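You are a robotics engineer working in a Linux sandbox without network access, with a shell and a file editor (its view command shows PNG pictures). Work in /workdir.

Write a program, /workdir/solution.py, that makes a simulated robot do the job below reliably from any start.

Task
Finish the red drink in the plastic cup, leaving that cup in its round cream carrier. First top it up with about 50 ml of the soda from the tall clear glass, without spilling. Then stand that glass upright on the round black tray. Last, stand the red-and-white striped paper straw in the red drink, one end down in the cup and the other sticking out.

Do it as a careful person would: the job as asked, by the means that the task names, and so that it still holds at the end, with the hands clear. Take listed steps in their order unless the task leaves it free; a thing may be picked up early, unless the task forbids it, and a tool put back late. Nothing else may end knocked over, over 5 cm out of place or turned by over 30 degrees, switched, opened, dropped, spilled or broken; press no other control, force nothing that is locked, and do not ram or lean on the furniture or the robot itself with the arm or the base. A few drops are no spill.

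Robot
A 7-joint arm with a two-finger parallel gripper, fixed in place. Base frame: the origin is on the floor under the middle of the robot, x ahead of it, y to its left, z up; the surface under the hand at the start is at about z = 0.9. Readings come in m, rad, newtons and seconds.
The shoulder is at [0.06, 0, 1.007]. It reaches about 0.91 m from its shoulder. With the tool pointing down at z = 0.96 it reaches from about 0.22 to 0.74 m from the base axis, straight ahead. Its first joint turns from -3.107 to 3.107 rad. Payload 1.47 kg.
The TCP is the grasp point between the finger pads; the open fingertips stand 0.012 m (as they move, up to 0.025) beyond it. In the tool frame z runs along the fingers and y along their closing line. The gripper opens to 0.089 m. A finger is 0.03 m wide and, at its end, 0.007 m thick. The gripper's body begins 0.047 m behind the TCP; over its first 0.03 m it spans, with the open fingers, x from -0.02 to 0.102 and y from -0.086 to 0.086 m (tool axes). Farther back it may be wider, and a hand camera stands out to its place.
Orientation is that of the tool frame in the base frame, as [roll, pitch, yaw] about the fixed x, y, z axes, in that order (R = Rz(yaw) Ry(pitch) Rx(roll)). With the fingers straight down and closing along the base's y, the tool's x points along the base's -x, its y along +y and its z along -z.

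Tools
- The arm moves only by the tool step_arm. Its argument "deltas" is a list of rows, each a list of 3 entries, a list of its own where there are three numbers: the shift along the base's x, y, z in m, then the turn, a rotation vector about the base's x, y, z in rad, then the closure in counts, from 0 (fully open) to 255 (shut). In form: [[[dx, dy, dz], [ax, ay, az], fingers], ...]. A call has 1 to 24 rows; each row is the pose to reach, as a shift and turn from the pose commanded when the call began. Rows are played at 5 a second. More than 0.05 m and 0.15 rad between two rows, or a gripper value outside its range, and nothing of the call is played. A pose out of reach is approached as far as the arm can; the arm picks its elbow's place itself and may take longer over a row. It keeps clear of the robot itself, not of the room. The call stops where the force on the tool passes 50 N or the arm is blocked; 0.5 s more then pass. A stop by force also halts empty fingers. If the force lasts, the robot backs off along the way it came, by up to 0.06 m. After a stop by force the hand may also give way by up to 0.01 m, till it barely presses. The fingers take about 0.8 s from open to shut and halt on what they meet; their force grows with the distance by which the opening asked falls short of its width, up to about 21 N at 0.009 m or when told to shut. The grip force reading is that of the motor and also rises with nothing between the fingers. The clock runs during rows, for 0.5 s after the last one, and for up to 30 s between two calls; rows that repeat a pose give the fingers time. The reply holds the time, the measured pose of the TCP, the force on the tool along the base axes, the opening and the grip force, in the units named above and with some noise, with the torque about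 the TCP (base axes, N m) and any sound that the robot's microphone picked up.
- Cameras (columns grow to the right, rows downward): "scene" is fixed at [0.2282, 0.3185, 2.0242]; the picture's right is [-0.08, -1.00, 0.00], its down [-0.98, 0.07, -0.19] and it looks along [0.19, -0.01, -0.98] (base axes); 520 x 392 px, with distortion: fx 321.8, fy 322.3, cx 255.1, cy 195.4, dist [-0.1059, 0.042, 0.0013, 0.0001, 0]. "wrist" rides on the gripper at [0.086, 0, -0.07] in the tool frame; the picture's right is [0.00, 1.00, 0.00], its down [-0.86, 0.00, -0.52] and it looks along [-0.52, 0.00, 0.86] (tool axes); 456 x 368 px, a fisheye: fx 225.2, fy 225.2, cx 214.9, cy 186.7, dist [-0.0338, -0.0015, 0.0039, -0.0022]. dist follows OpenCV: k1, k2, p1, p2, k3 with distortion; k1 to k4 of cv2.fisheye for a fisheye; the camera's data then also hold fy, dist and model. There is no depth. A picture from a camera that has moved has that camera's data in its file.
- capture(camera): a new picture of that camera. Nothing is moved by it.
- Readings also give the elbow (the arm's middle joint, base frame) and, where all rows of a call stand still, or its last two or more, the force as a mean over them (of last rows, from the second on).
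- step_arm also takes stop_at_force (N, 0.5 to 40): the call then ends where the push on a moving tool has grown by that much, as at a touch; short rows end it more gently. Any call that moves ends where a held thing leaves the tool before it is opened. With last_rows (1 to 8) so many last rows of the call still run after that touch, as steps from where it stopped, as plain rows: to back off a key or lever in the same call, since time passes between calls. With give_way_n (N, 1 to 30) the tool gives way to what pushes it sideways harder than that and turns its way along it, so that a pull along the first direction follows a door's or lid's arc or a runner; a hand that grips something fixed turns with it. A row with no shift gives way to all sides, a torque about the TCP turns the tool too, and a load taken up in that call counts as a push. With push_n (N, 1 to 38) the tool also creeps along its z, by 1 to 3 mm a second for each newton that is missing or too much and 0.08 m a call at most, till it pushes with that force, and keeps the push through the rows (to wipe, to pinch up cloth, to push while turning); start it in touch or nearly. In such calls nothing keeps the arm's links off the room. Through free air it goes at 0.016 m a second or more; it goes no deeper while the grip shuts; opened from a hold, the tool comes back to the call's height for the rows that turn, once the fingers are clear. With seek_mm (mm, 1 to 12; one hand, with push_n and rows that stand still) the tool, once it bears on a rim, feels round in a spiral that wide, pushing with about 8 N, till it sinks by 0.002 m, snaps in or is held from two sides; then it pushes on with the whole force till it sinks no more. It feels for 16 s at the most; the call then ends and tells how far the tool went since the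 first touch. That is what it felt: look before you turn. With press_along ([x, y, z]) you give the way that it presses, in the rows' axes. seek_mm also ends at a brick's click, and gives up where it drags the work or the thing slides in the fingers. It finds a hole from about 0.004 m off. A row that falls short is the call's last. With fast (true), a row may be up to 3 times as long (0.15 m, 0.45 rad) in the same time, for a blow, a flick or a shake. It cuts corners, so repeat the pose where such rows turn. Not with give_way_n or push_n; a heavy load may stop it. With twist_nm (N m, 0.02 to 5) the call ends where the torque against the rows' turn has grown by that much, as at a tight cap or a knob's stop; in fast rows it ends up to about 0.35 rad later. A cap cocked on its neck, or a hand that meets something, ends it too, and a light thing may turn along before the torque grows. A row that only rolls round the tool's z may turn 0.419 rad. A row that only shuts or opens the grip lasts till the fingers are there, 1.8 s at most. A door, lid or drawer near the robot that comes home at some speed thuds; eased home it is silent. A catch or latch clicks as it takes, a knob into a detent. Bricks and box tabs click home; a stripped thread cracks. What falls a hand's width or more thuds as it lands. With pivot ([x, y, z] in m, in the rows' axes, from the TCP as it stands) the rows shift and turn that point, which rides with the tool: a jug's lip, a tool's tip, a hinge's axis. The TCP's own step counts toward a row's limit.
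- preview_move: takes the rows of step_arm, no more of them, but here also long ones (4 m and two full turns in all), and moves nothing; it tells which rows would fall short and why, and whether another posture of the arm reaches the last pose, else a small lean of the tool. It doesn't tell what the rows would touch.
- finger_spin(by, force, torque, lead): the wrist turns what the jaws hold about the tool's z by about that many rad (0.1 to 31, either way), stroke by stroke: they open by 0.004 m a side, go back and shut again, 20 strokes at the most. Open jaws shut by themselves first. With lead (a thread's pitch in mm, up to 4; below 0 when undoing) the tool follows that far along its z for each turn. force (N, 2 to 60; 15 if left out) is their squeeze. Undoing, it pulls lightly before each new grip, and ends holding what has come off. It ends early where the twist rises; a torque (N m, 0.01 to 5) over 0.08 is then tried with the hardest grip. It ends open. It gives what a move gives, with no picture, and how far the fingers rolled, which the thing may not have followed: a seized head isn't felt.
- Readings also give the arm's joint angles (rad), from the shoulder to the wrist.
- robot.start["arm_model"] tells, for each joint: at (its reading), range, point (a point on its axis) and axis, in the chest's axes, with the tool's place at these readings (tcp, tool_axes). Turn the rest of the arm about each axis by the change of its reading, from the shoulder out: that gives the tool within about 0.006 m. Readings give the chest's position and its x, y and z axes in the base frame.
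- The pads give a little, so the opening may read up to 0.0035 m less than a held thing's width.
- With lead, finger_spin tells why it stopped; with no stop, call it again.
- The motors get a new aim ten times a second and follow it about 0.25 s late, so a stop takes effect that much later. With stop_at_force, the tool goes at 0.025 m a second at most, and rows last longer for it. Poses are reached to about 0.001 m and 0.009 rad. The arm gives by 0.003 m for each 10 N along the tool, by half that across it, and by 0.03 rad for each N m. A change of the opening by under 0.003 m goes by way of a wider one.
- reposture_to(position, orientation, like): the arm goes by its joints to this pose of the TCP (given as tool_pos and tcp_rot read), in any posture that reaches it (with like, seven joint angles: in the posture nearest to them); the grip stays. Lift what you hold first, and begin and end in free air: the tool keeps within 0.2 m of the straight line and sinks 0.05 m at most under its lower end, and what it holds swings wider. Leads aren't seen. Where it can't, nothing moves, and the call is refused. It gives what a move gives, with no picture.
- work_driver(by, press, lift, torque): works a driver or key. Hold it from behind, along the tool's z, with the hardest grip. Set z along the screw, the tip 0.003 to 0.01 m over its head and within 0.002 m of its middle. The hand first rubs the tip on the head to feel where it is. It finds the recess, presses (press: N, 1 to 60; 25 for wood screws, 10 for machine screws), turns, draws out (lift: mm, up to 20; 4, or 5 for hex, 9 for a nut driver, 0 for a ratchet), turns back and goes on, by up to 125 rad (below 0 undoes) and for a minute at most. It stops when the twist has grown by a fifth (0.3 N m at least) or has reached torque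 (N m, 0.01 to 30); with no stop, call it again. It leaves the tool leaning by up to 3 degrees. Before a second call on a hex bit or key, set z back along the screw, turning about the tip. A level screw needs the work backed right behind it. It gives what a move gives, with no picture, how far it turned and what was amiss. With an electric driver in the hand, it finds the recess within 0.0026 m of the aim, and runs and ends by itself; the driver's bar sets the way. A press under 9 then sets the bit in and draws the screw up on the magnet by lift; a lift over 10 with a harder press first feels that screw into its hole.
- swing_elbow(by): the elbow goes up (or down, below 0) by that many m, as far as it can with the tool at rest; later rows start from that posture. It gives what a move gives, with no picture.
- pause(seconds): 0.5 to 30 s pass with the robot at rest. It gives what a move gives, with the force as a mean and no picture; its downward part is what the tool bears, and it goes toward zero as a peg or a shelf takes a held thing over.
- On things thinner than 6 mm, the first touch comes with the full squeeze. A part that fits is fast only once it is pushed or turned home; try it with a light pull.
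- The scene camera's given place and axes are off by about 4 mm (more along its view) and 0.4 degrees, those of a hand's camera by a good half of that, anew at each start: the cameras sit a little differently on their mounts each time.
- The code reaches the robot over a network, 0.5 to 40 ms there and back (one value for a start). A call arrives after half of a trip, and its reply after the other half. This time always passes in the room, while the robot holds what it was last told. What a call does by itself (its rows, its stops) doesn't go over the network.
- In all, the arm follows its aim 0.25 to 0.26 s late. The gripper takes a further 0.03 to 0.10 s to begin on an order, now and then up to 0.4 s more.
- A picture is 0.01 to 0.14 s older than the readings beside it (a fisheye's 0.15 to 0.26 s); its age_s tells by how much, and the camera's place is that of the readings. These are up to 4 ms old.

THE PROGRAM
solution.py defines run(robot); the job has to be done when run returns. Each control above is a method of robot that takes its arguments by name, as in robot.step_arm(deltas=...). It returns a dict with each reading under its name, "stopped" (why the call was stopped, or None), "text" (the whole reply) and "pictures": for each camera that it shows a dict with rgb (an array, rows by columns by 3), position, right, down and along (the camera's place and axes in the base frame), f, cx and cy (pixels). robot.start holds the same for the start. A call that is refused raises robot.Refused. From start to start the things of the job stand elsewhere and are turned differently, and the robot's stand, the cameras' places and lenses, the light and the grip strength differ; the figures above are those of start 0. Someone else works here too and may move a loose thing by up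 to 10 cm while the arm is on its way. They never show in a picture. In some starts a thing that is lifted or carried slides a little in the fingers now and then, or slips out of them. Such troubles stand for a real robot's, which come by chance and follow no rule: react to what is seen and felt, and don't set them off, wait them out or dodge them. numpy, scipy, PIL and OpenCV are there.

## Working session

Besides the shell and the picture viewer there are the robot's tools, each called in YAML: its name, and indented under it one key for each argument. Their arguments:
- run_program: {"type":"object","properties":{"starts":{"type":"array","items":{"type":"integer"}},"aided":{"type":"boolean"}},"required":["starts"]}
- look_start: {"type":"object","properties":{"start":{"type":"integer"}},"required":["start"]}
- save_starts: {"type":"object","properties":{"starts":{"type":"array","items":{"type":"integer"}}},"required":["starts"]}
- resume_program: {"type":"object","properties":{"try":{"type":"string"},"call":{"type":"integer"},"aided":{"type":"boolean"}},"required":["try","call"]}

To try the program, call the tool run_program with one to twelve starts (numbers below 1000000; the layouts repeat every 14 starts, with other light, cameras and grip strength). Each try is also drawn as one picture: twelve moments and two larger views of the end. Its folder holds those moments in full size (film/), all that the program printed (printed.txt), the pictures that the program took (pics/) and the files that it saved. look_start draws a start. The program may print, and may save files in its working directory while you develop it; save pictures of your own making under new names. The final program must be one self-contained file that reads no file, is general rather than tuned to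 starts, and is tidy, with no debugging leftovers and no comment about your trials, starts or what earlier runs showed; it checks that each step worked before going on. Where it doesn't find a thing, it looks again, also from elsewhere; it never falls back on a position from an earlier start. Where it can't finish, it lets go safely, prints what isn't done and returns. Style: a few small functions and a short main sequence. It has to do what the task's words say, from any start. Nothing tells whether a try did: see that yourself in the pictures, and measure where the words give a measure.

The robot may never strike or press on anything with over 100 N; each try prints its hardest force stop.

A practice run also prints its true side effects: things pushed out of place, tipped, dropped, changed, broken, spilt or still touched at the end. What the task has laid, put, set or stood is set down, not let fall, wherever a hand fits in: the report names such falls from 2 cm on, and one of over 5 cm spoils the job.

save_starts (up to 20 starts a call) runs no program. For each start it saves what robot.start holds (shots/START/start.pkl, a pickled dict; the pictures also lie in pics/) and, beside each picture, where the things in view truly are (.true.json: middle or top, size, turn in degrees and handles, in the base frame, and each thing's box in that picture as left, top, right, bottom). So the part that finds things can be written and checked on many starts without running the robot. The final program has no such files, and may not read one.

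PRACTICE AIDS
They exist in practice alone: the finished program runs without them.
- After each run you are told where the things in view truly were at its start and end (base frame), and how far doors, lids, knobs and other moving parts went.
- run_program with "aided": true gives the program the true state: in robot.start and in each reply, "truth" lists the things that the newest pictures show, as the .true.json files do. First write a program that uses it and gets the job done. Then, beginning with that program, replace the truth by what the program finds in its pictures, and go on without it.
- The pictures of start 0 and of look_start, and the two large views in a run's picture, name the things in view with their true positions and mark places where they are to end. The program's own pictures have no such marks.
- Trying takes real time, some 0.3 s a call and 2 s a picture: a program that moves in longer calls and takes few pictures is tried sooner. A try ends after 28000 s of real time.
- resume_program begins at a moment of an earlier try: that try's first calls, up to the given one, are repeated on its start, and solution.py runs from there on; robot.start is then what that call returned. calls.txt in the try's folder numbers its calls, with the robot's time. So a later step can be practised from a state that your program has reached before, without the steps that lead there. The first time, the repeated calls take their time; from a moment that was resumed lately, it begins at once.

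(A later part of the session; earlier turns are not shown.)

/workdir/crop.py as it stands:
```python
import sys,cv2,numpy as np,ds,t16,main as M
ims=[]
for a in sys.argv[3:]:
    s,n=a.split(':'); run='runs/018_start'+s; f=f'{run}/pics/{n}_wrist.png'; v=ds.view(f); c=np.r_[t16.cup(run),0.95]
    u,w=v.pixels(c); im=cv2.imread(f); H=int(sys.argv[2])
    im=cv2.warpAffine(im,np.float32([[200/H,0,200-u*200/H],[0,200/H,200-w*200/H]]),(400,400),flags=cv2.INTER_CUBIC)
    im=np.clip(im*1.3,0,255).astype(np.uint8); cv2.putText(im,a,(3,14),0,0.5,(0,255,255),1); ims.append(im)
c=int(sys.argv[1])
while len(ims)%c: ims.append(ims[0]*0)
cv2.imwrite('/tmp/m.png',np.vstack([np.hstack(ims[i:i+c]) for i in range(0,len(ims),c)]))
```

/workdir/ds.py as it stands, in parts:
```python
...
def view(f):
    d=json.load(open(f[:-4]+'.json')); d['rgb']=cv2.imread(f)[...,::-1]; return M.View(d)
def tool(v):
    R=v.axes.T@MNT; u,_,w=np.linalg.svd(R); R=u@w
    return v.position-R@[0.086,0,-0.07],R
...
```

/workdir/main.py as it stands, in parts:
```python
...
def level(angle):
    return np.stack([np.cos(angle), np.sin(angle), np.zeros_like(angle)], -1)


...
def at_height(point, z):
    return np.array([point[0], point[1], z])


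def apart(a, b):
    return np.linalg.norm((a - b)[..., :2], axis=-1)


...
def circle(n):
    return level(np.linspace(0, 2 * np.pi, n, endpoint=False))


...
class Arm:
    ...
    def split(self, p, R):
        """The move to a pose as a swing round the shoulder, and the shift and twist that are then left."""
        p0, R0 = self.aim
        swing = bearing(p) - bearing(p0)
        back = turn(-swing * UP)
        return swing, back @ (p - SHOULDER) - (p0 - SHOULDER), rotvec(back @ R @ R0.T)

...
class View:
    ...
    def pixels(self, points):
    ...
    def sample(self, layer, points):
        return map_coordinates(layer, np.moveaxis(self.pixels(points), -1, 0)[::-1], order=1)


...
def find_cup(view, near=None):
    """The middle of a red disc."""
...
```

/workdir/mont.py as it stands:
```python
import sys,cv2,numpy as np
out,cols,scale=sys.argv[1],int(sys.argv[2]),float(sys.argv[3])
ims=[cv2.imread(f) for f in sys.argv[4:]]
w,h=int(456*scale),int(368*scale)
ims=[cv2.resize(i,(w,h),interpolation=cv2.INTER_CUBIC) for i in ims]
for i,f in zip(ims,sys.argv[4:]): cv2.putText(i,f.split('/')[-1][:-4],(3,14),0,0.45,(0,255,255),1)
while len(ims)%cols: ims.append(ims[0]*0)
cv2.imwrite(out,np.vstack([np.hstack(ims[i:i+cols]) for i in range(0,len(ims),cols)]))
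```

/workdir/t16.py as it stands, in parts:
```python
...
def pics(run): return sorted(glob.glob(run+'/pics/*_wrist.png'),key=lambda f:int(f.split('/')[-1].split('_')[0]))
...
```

View /tmp/m.png

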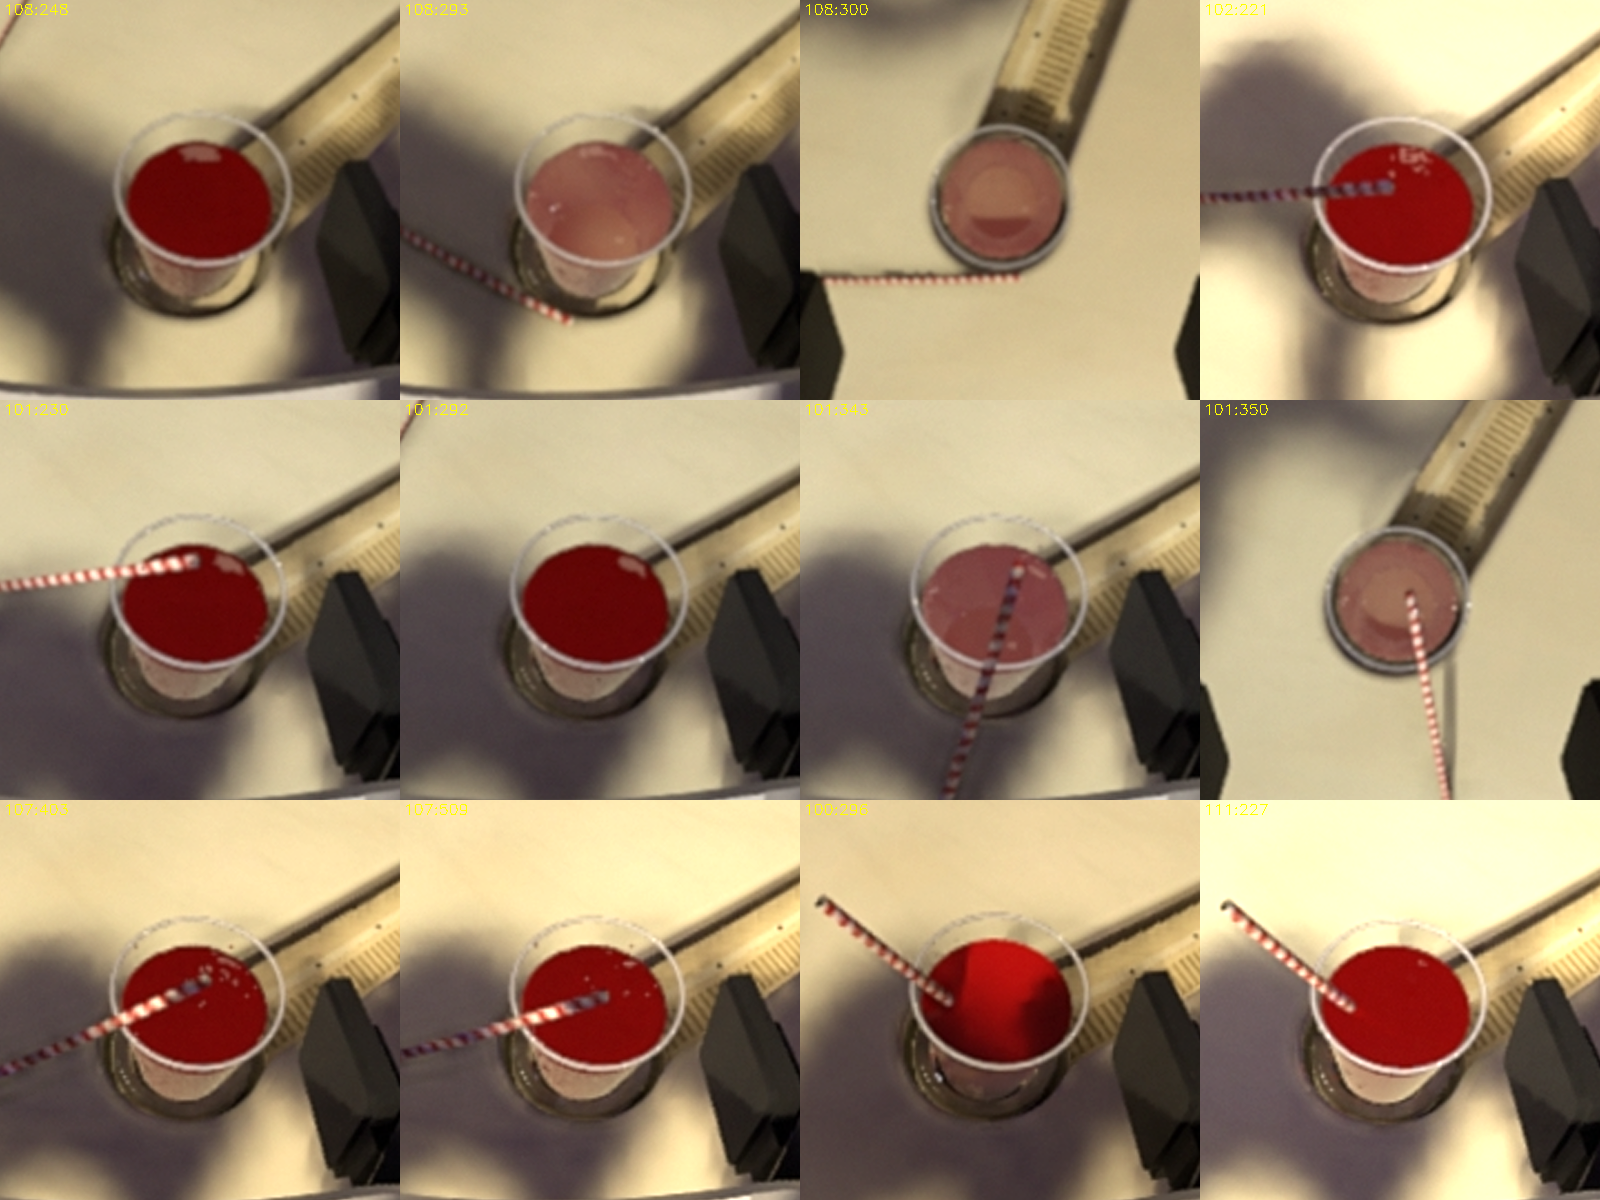

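```bash
cd /workdir && cat > t19.py <<'E'
import glob,sys,ds,numpy as np,main as M,re,t16,cv2
from scipy.ndimage import map_coordinates
def radius(v,c,z,layer,rs,kind):
    u=M.circle(120); pts=M.at_height(c,z)+rs[None,:,None]*u[:,None]
    return u,v.sample(layer,pts)
def fitcirc(u,r):
    A=np.c_[np.ones(len(u)),u[:,:2]]; w=np.ones(len(u),bool)
    for _ in range(5):
        x=np.linalg.lstsq(A[w],r[w],rcond=None)[0]; e=r-A@x; w=np.abs(e)<max(2*e[w].std(),2e-4)
    return x,e[w].std()
def meas(f,c):
    v=ds.view(f); lin=np.exp(v.image)-10; layer=(lin[...,1]/np.maximum(lin[...,0],1)).astype(np.float32)
    rs=np.arange(0.025,0.05,0.0001); c2=M.find_cup(v,c)
    if c2 is None: return 'None'
    u,P=radius(v,c2,0.945,layer,rs,0); r=rs[(P>0.5).argmax(1)]
    x,s=fitcirc(u,r); return '%.2f(%.2f)'%(x[0]*1000,s*1000)
for run in sorted(glob.glob('runs/018_*')):
    c=np.r_[t16.cup(run),0]; out=[]
    for f in t16.pics(run)[:75]:
        v=ds.view(f); p,R=ds.tool(v); h=R[:,0]+R[:,2]; h=np.arctan2(h[1],h[0])
        if abs(p[2]-1.17)<0.004 and M.apart(p+0.05*M.level(h),c)<0.03: out.append(meas(f,c))
    print(run,open(run+'/printed.txt').read().split('about ')[1][:2],'FAIL' if run[-3:] in('101','102','107','108') else 'ok  ',*out[:5])
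E
python t19.py
```

```text
runs/018_start100 52 ok   39.50(0.41) 42.20(0.35) 42.23(0.36) 42.00(0.42)
runs/018_start101 48 FAIL 38.81(0.62) 39.39(0.28) 39.65(0.44) 39.49(0.48) 39.47(0.32)
runs/018_start102 54 FAIL 39.46(0.46) 40.25(0.23) 40.40(0.42) 40.33(0.31) None
runs/018_start103 50 ok   39.90(0.47) 39.73(0.70) 42.44(0.35) 42.29(0.36)
runs/018_start104 54 ok   38.81(0.60) 41.62(0.34)
runs/018_start105 44 ok   39.68(0.54) 41.70(0.37) 41.76(0.32)
runs/018_start106 55 ok   39.86(0.52) 42.81(0.37) 42.71(0.41)
runs/018_start107 47 FAIL 38.86(0.50) 39.49(0.43)
runs/018_start108 44 FAIL 38.77(0.70) 39.45(0.52) 39.32(0.45) 39.23(0.38) None
runs/018_start109 52 ok   39.40(0.51) 39.44(0.61) 41.95(0.48)
runs/018_start110 58 ok   40.04(0.29) 42.83(0.35)
runs/018_start111 48 ok   38.91(0.55) 41.45(0.24)
```

```bash
cd /workdir && python crop.py 4 45 101:007 101:187 102:007 102:178 108:171 107:132 107:359 105:182 111:007 111:182 110:007 110:185
```

```text
(no output)
```

View /tmp/m.png

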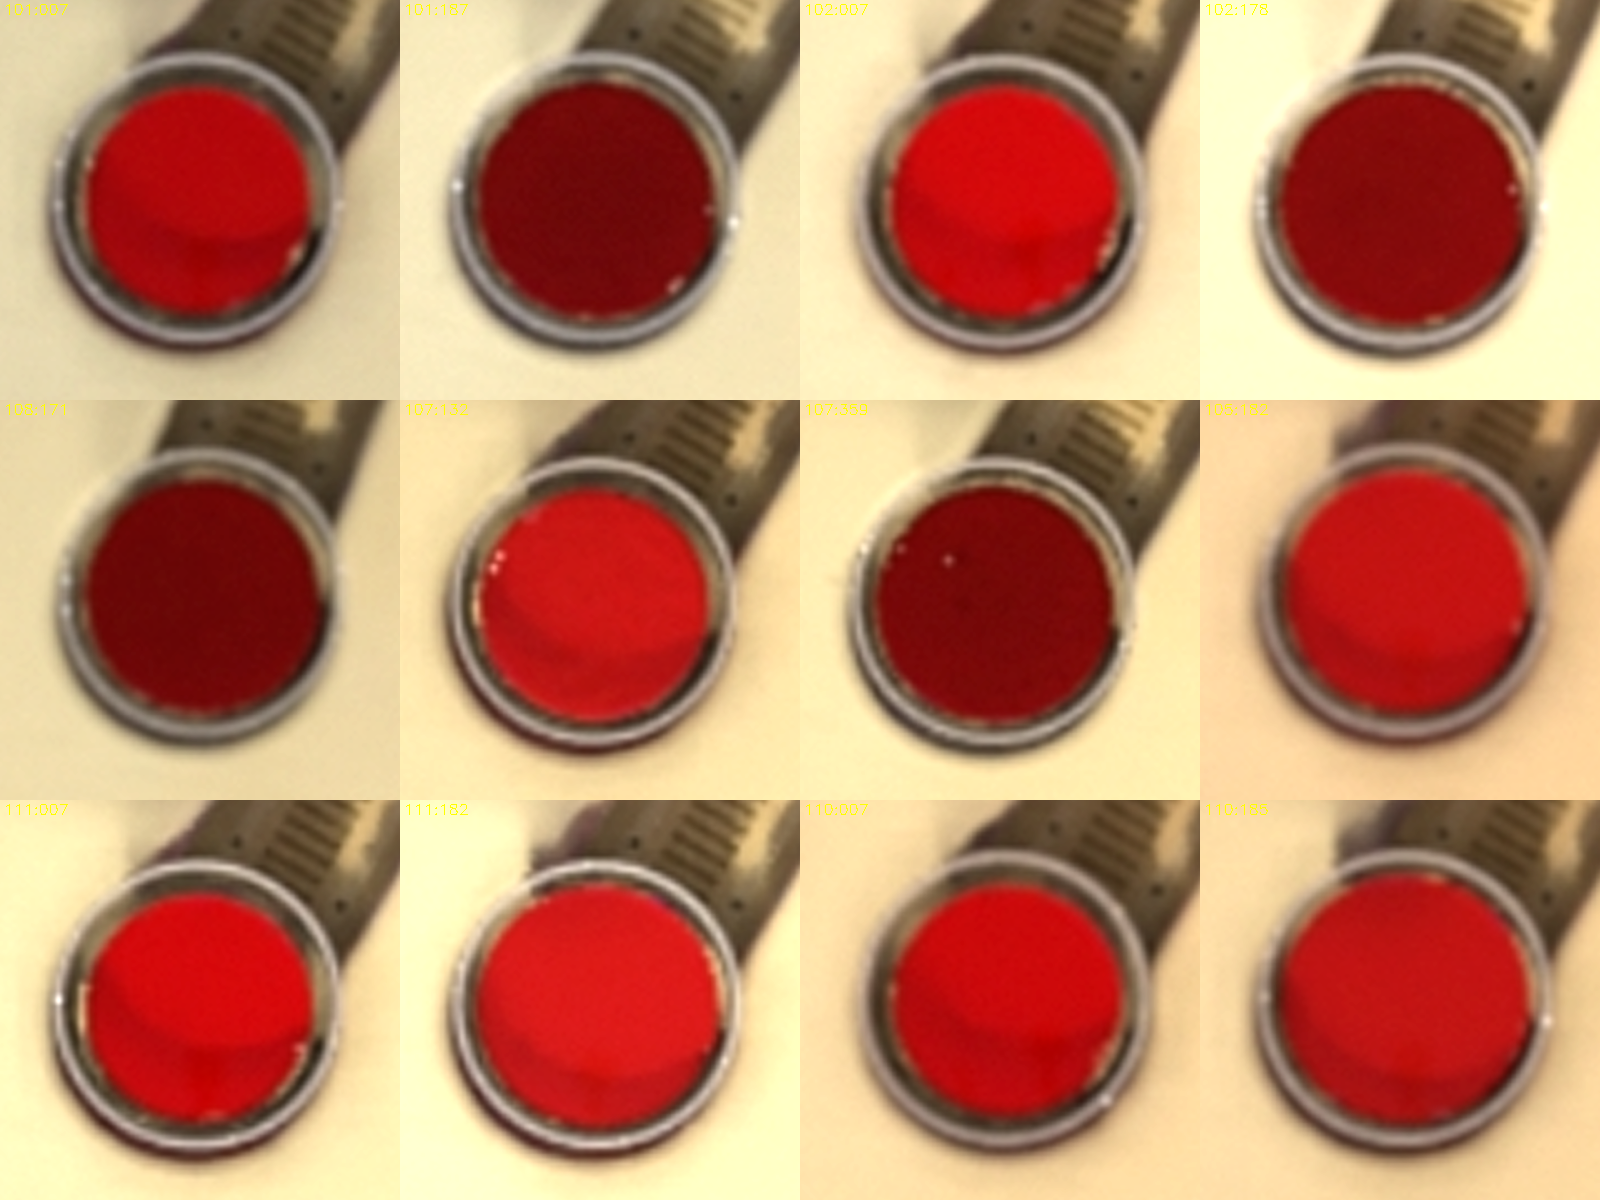

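```bash
cd /workdir; cat > t20.py <<'E'
import glob,sys,ds,numpy as np,main as M,re,t16,cv2
ims=[]
for run in sorted(glob.glob('runs/009_*')+glob.glob('runs/01[0-4]_*')):
    fs=t16.pics(run)
    sc=sorted(glob.glob(run+'/pics/000_scene.png'))
    if not sc or not fs: continue
    c=M.find_cup(ds.view(sc[0]))
    if c is None: continue
    # last wrist/scene picture that sees the cup well
    best=None
    for f in fs[-25:]:
        v=ds.view(f); p,R=ds.tool(v); px=v.pixels(M.at_height(c,0.95))
        if np.linalg.norm(px-v.centre)<60 and p[2]>1.1 and int(f.split('/')[-1][:3])>60: best=f; break
    if best is None: continue
    v=ds.view(best); u,w=v.pixels(M.at_height(c,0.95)); H=60
    im=cv2.warpAffine(cv2.imread(best),np.float32([[125/H,0,125-u*125/H],[0,125/H,125-w*125/H]]),(250,250),flags=cv2.INTER_CUBIC)
    cv2.putText(im,run[5:]+' '+best.split('/')[-1][:3],(3,14),0,0.5,(255,0,0),1); ims.append(im)
c=6
while len(ims)%c: ims.append(ims[0]*0)
cv2.imwrite('/tmp/m2.png',np.vstack([np.hstack(ims[i:i+c]) for i in range(0,len(ims),c)]))
E
python t20.py; a=$(ls runs/018_start102/pics/*_wrist.png | sort -t/ -k4 -n | sed -n '17,25p'); b=$(ls runs/018_start111/pics/*_wrist.png | sort -t/ -k4 -n | sed -n '17,25p'); python mont.py /tmp/m.png 6 0.7 $a $b
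```

```text
(no output)
```

View /tmp/m2.png

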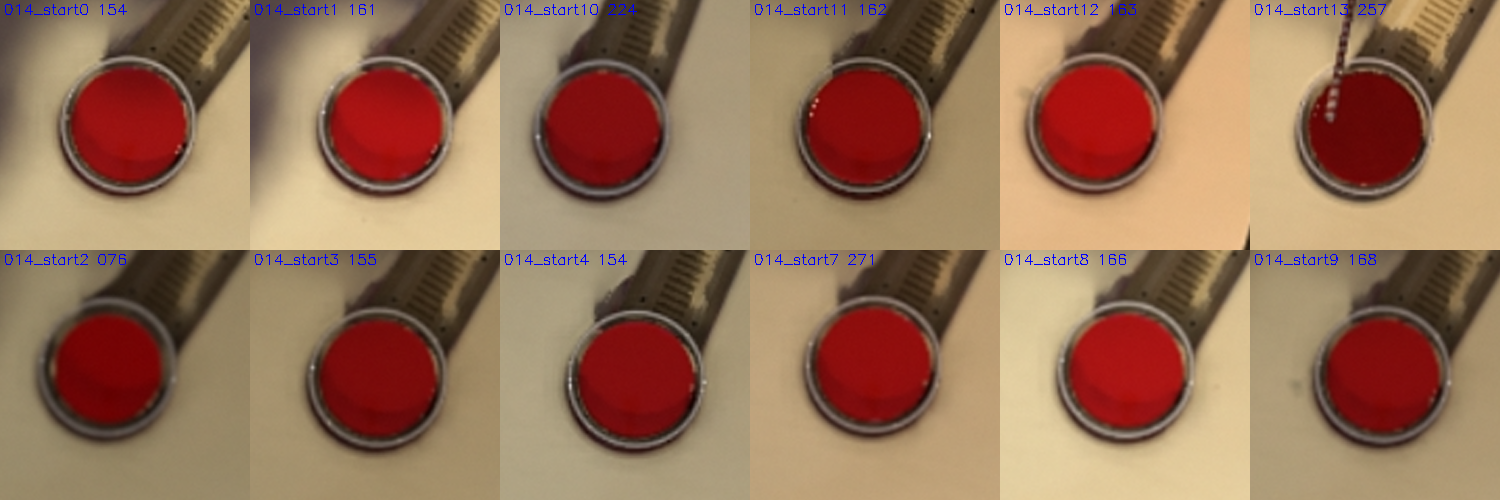

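View /tmp/m.png

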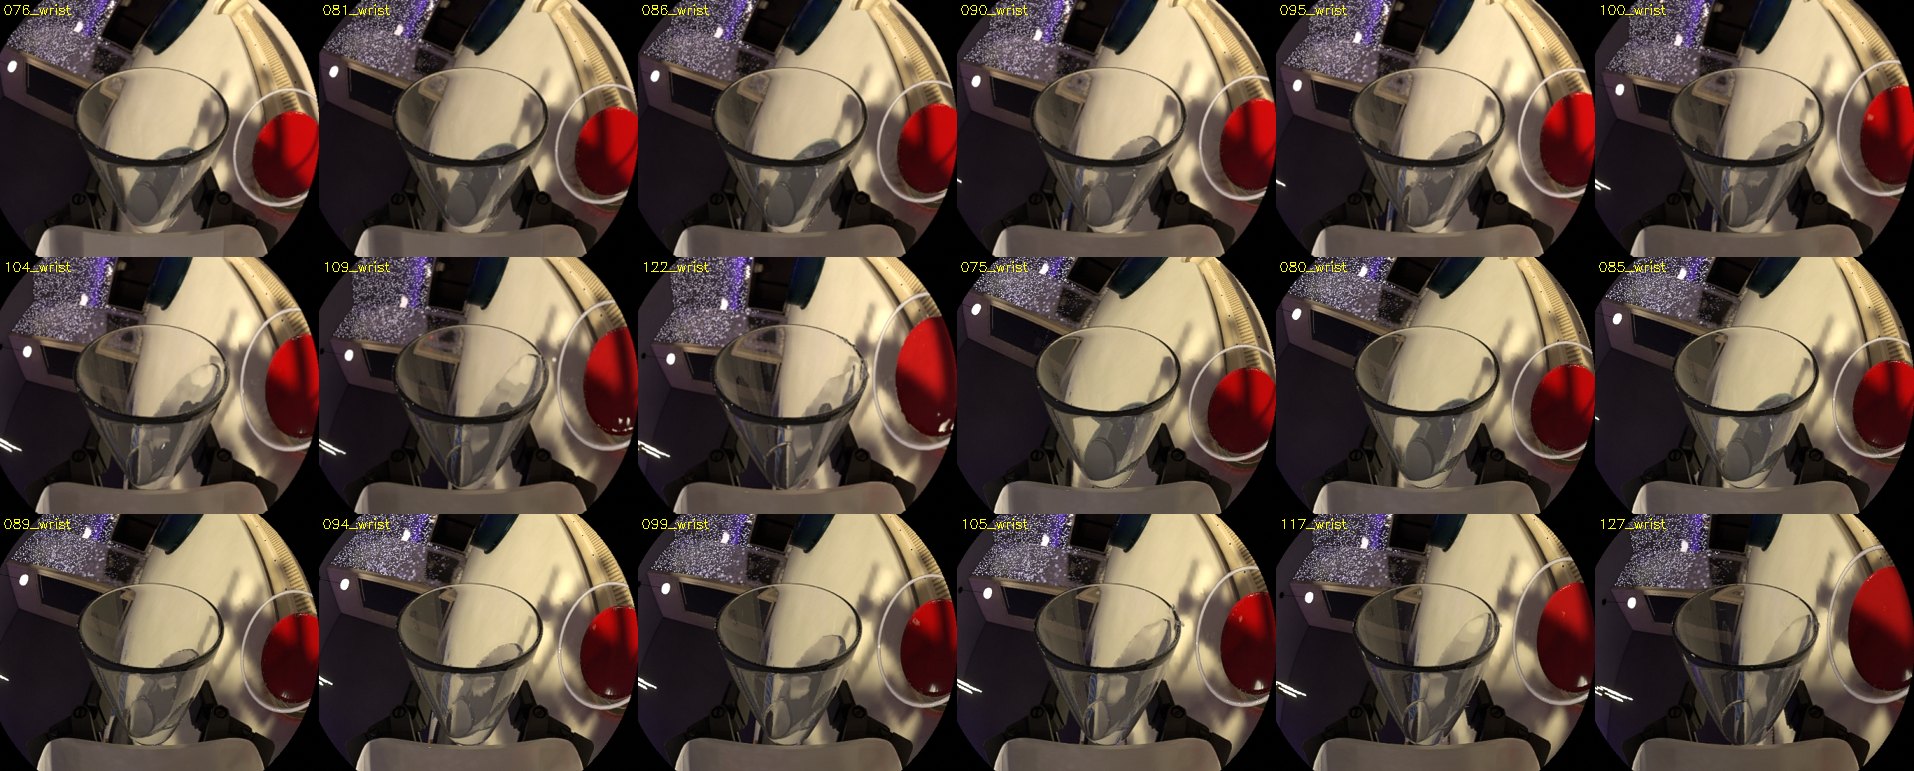

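```bash
cd /workdir && cat > t21.py <<'E'
import glob,sys,ds,numpy as np,main as M,re,t16,cv2
rows=[]
for s in sys.argv[1:]:
    run='runs/018_start'+s; c=np.r_[t16.cup(run),0.945]
    calls=[l.split() for l in open(run+'/calls.txt') if re.match(r'\d+ ',l)]
    caps=[(int(l[0]),float(l[1])) for l in calls if l[3]=='capture']
    fs=sorted((f for f in glob.glob(run+'/pics/*.png') if '/000_' not in f),key=lambda f:int(f.split('/')[-1].split('_')[0]))
    L=list(zip(fs,caps)); ks=[k for k,(f,(n,t)) in enumerate(L) if 'scene' in f and t>100]; k0=ks[0]; ims=[]
    for f,(n,t) in L[k0-5:ks[1]+4]:
        v=ds.view(f); u,w=v.pixels(c); d=np.linalg.norm(c-v.position)
        if 'wrist' in f and (np.hypot(u-215,w-187)>235 or not(0<u<456 and 0<w<330)): continue
        H=0.06*v.focal[0]/d
        im=cv2.warpAffine(cv2.imread(f),np.float32([[90/H,0,90-u*90/H],[0,90/H,90-w*90/H]]),(180,180),flags=cv2.INTER_CUBIC)
        cv2.putText(im,f'{s} #{n} {t:.0f}',(3,14),0,0.5,(255,0,0),1); ims.append(im)
    ims=ims[:10]
    while len(ims)<10: ims.append(ims[0]*0)
    rows.append(np.hstack(ims))
cv2.imwrite('/tmp/m.png',np.vstack(rows))
E
python t21.py 101 102 107 108 111 105; for s in 101 102 107 108 100 103 104 105 106 109 110 111; do echo -n "$s: "; python - <<E
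import re
L=[l.split() for l in open('runs/018_start$s/calls.txt') if re.match(r'\d+ ',l)]
t0=0;out=[]
for l in L:
    t=float(l[1]); d=t-t0; t0=t
    if l[3]=='pause' and d>5: out.append('w%.0f'%d)
    elif l[3]=='step_arm' and out and len(out)<75: out.append('%.1f'%d)
s=' '.join(out); i=s.rfind('w20 w30'); j=s.rfind('w30 w30')
print(s[i-20:j+8])
E
done
```

```text
101: .6 w6 3.5 w7 3.8 w6 w20 w30 w31 w30 4.2 w6 w30 w30 w30 4.3 1.9 w6 w31 w30 w30 
102: .8 w6 4.0 w6 4.0 w6 w20 w30 w30 w30 
107: 6 w6 w6 w7 w6 w6 w6 w20 w30 w30 w31 w6 w30 w30 w30 w6 w30 w30 w30 
108: .0 w6 3.7 w6 4.0 w6 w20 w30 w30 w30 4.4 w6 w30 w30 w30 
100: .7 w6 3.7 w6 3.7 w6 w20 w30 w31 w30 3.2 w6 w30 w30 
103: 
104: 
105: 
106: 
109: .6 w6 3.8 w6 3.7 w6 w20 w30 w30 w30 3.5 w6 w30 w30 w30 
110: 6 4.1 w6 w20 3.8 w6 w20 w30 w30 w30 3.5 w6 w30 w30 w30 
111: 6 3.5 w6 w21 3.9 w6 w20 w30 w30 w31 5.1 w7 w30 w30 w31 2.2 w6 w31 w30 w30 
```

View /tmp/m.png

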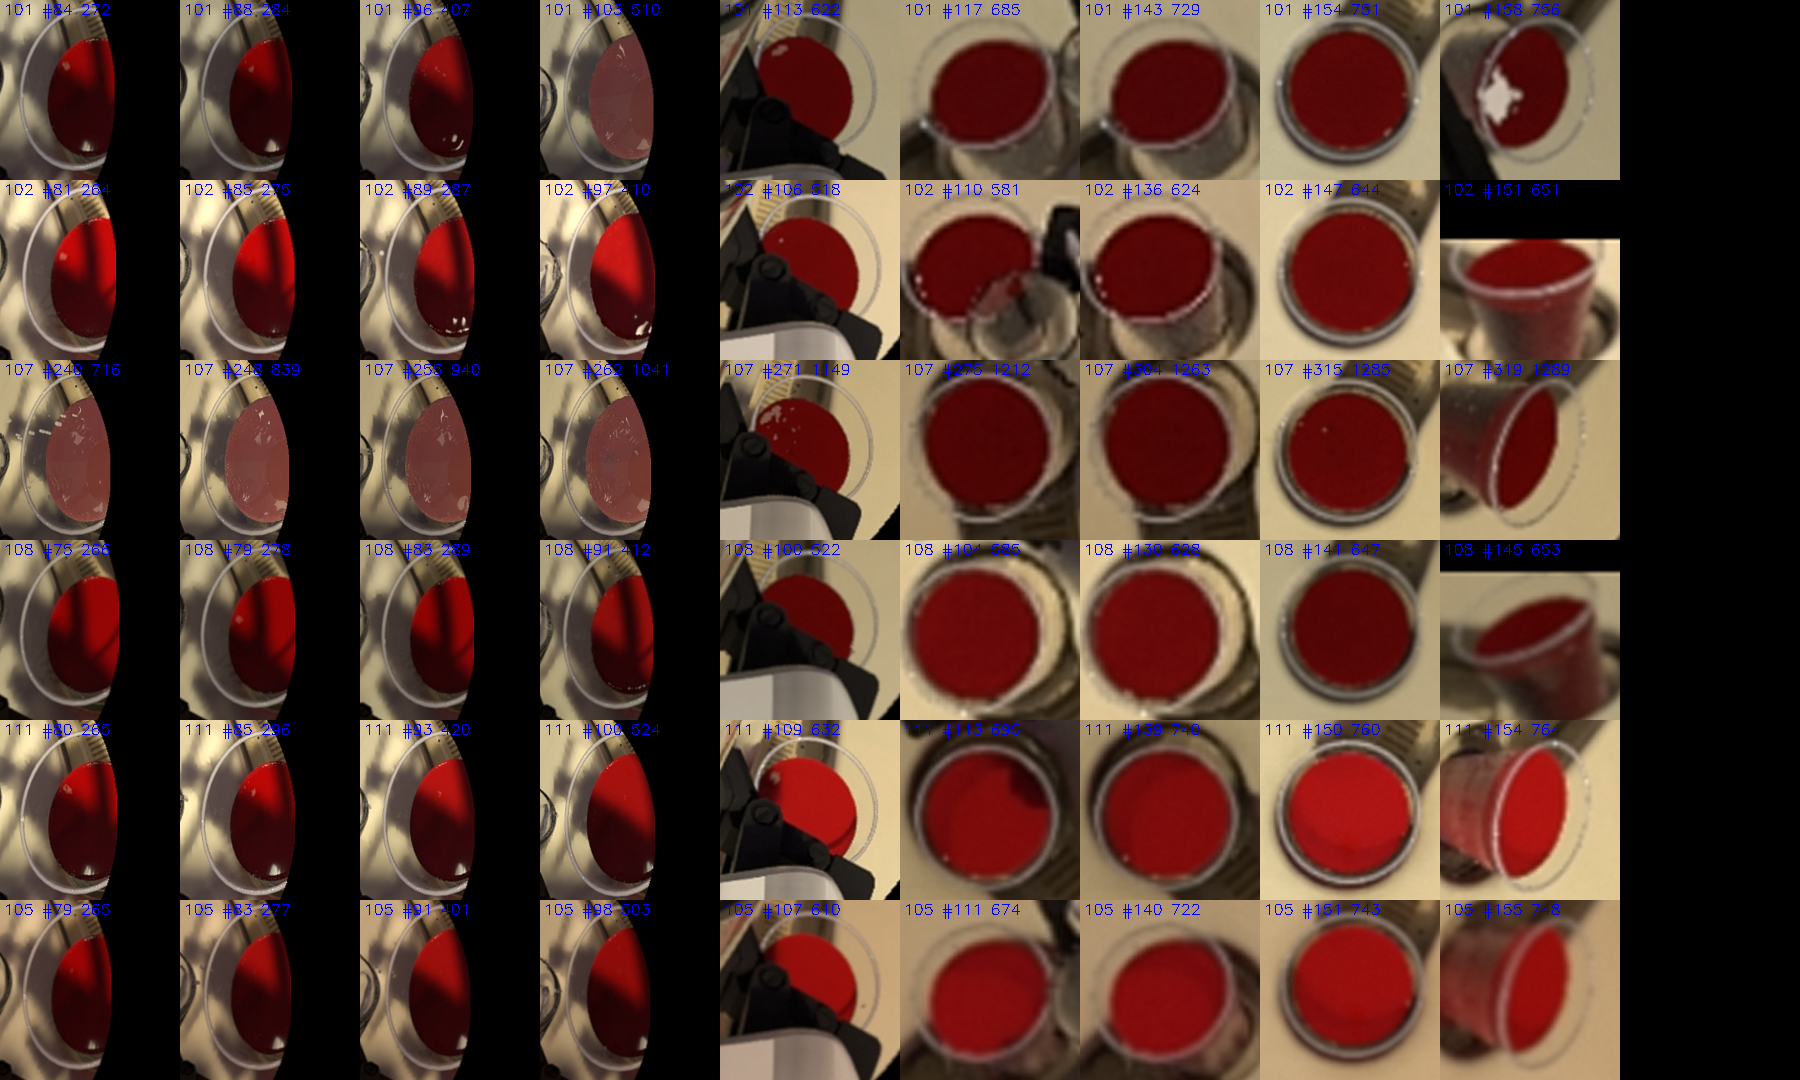

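```bash
cd /workdir && ls && cat mk.sh && wc -l main.py
```

```text
armmodel.py
crop.py
dbg.py
det.py
ds.py
e1.py
e2.py
e3.py
exp1.py
exp2.py
exp3.py
exp4.py
exp5.py
exp6.py
k1.py
lib.py
main.py
main_v1.py
main_v2.py
main_v3.py
main_v4.py
mk.sh
mont.py
pics
pk.py
ring.py
rob.py
runs
sh.sh
shots
solution.py
start0
t1.py
t10.py
t11.py
t12.py
t13.py
t14.py
t15.py
t16.py
t17.py
t18.py
t19.py
t2.py
t20.py
t21.py
t3.py
t4.py
t5.py
t6.py
t7.py
t8.py
t9.py
sed 's/^    return score > 0.33$/    print("    rim %.2f" % score); return score > 0.33/' main.py | cat - dbg.py "$@" > solution.py
950 main.py
```

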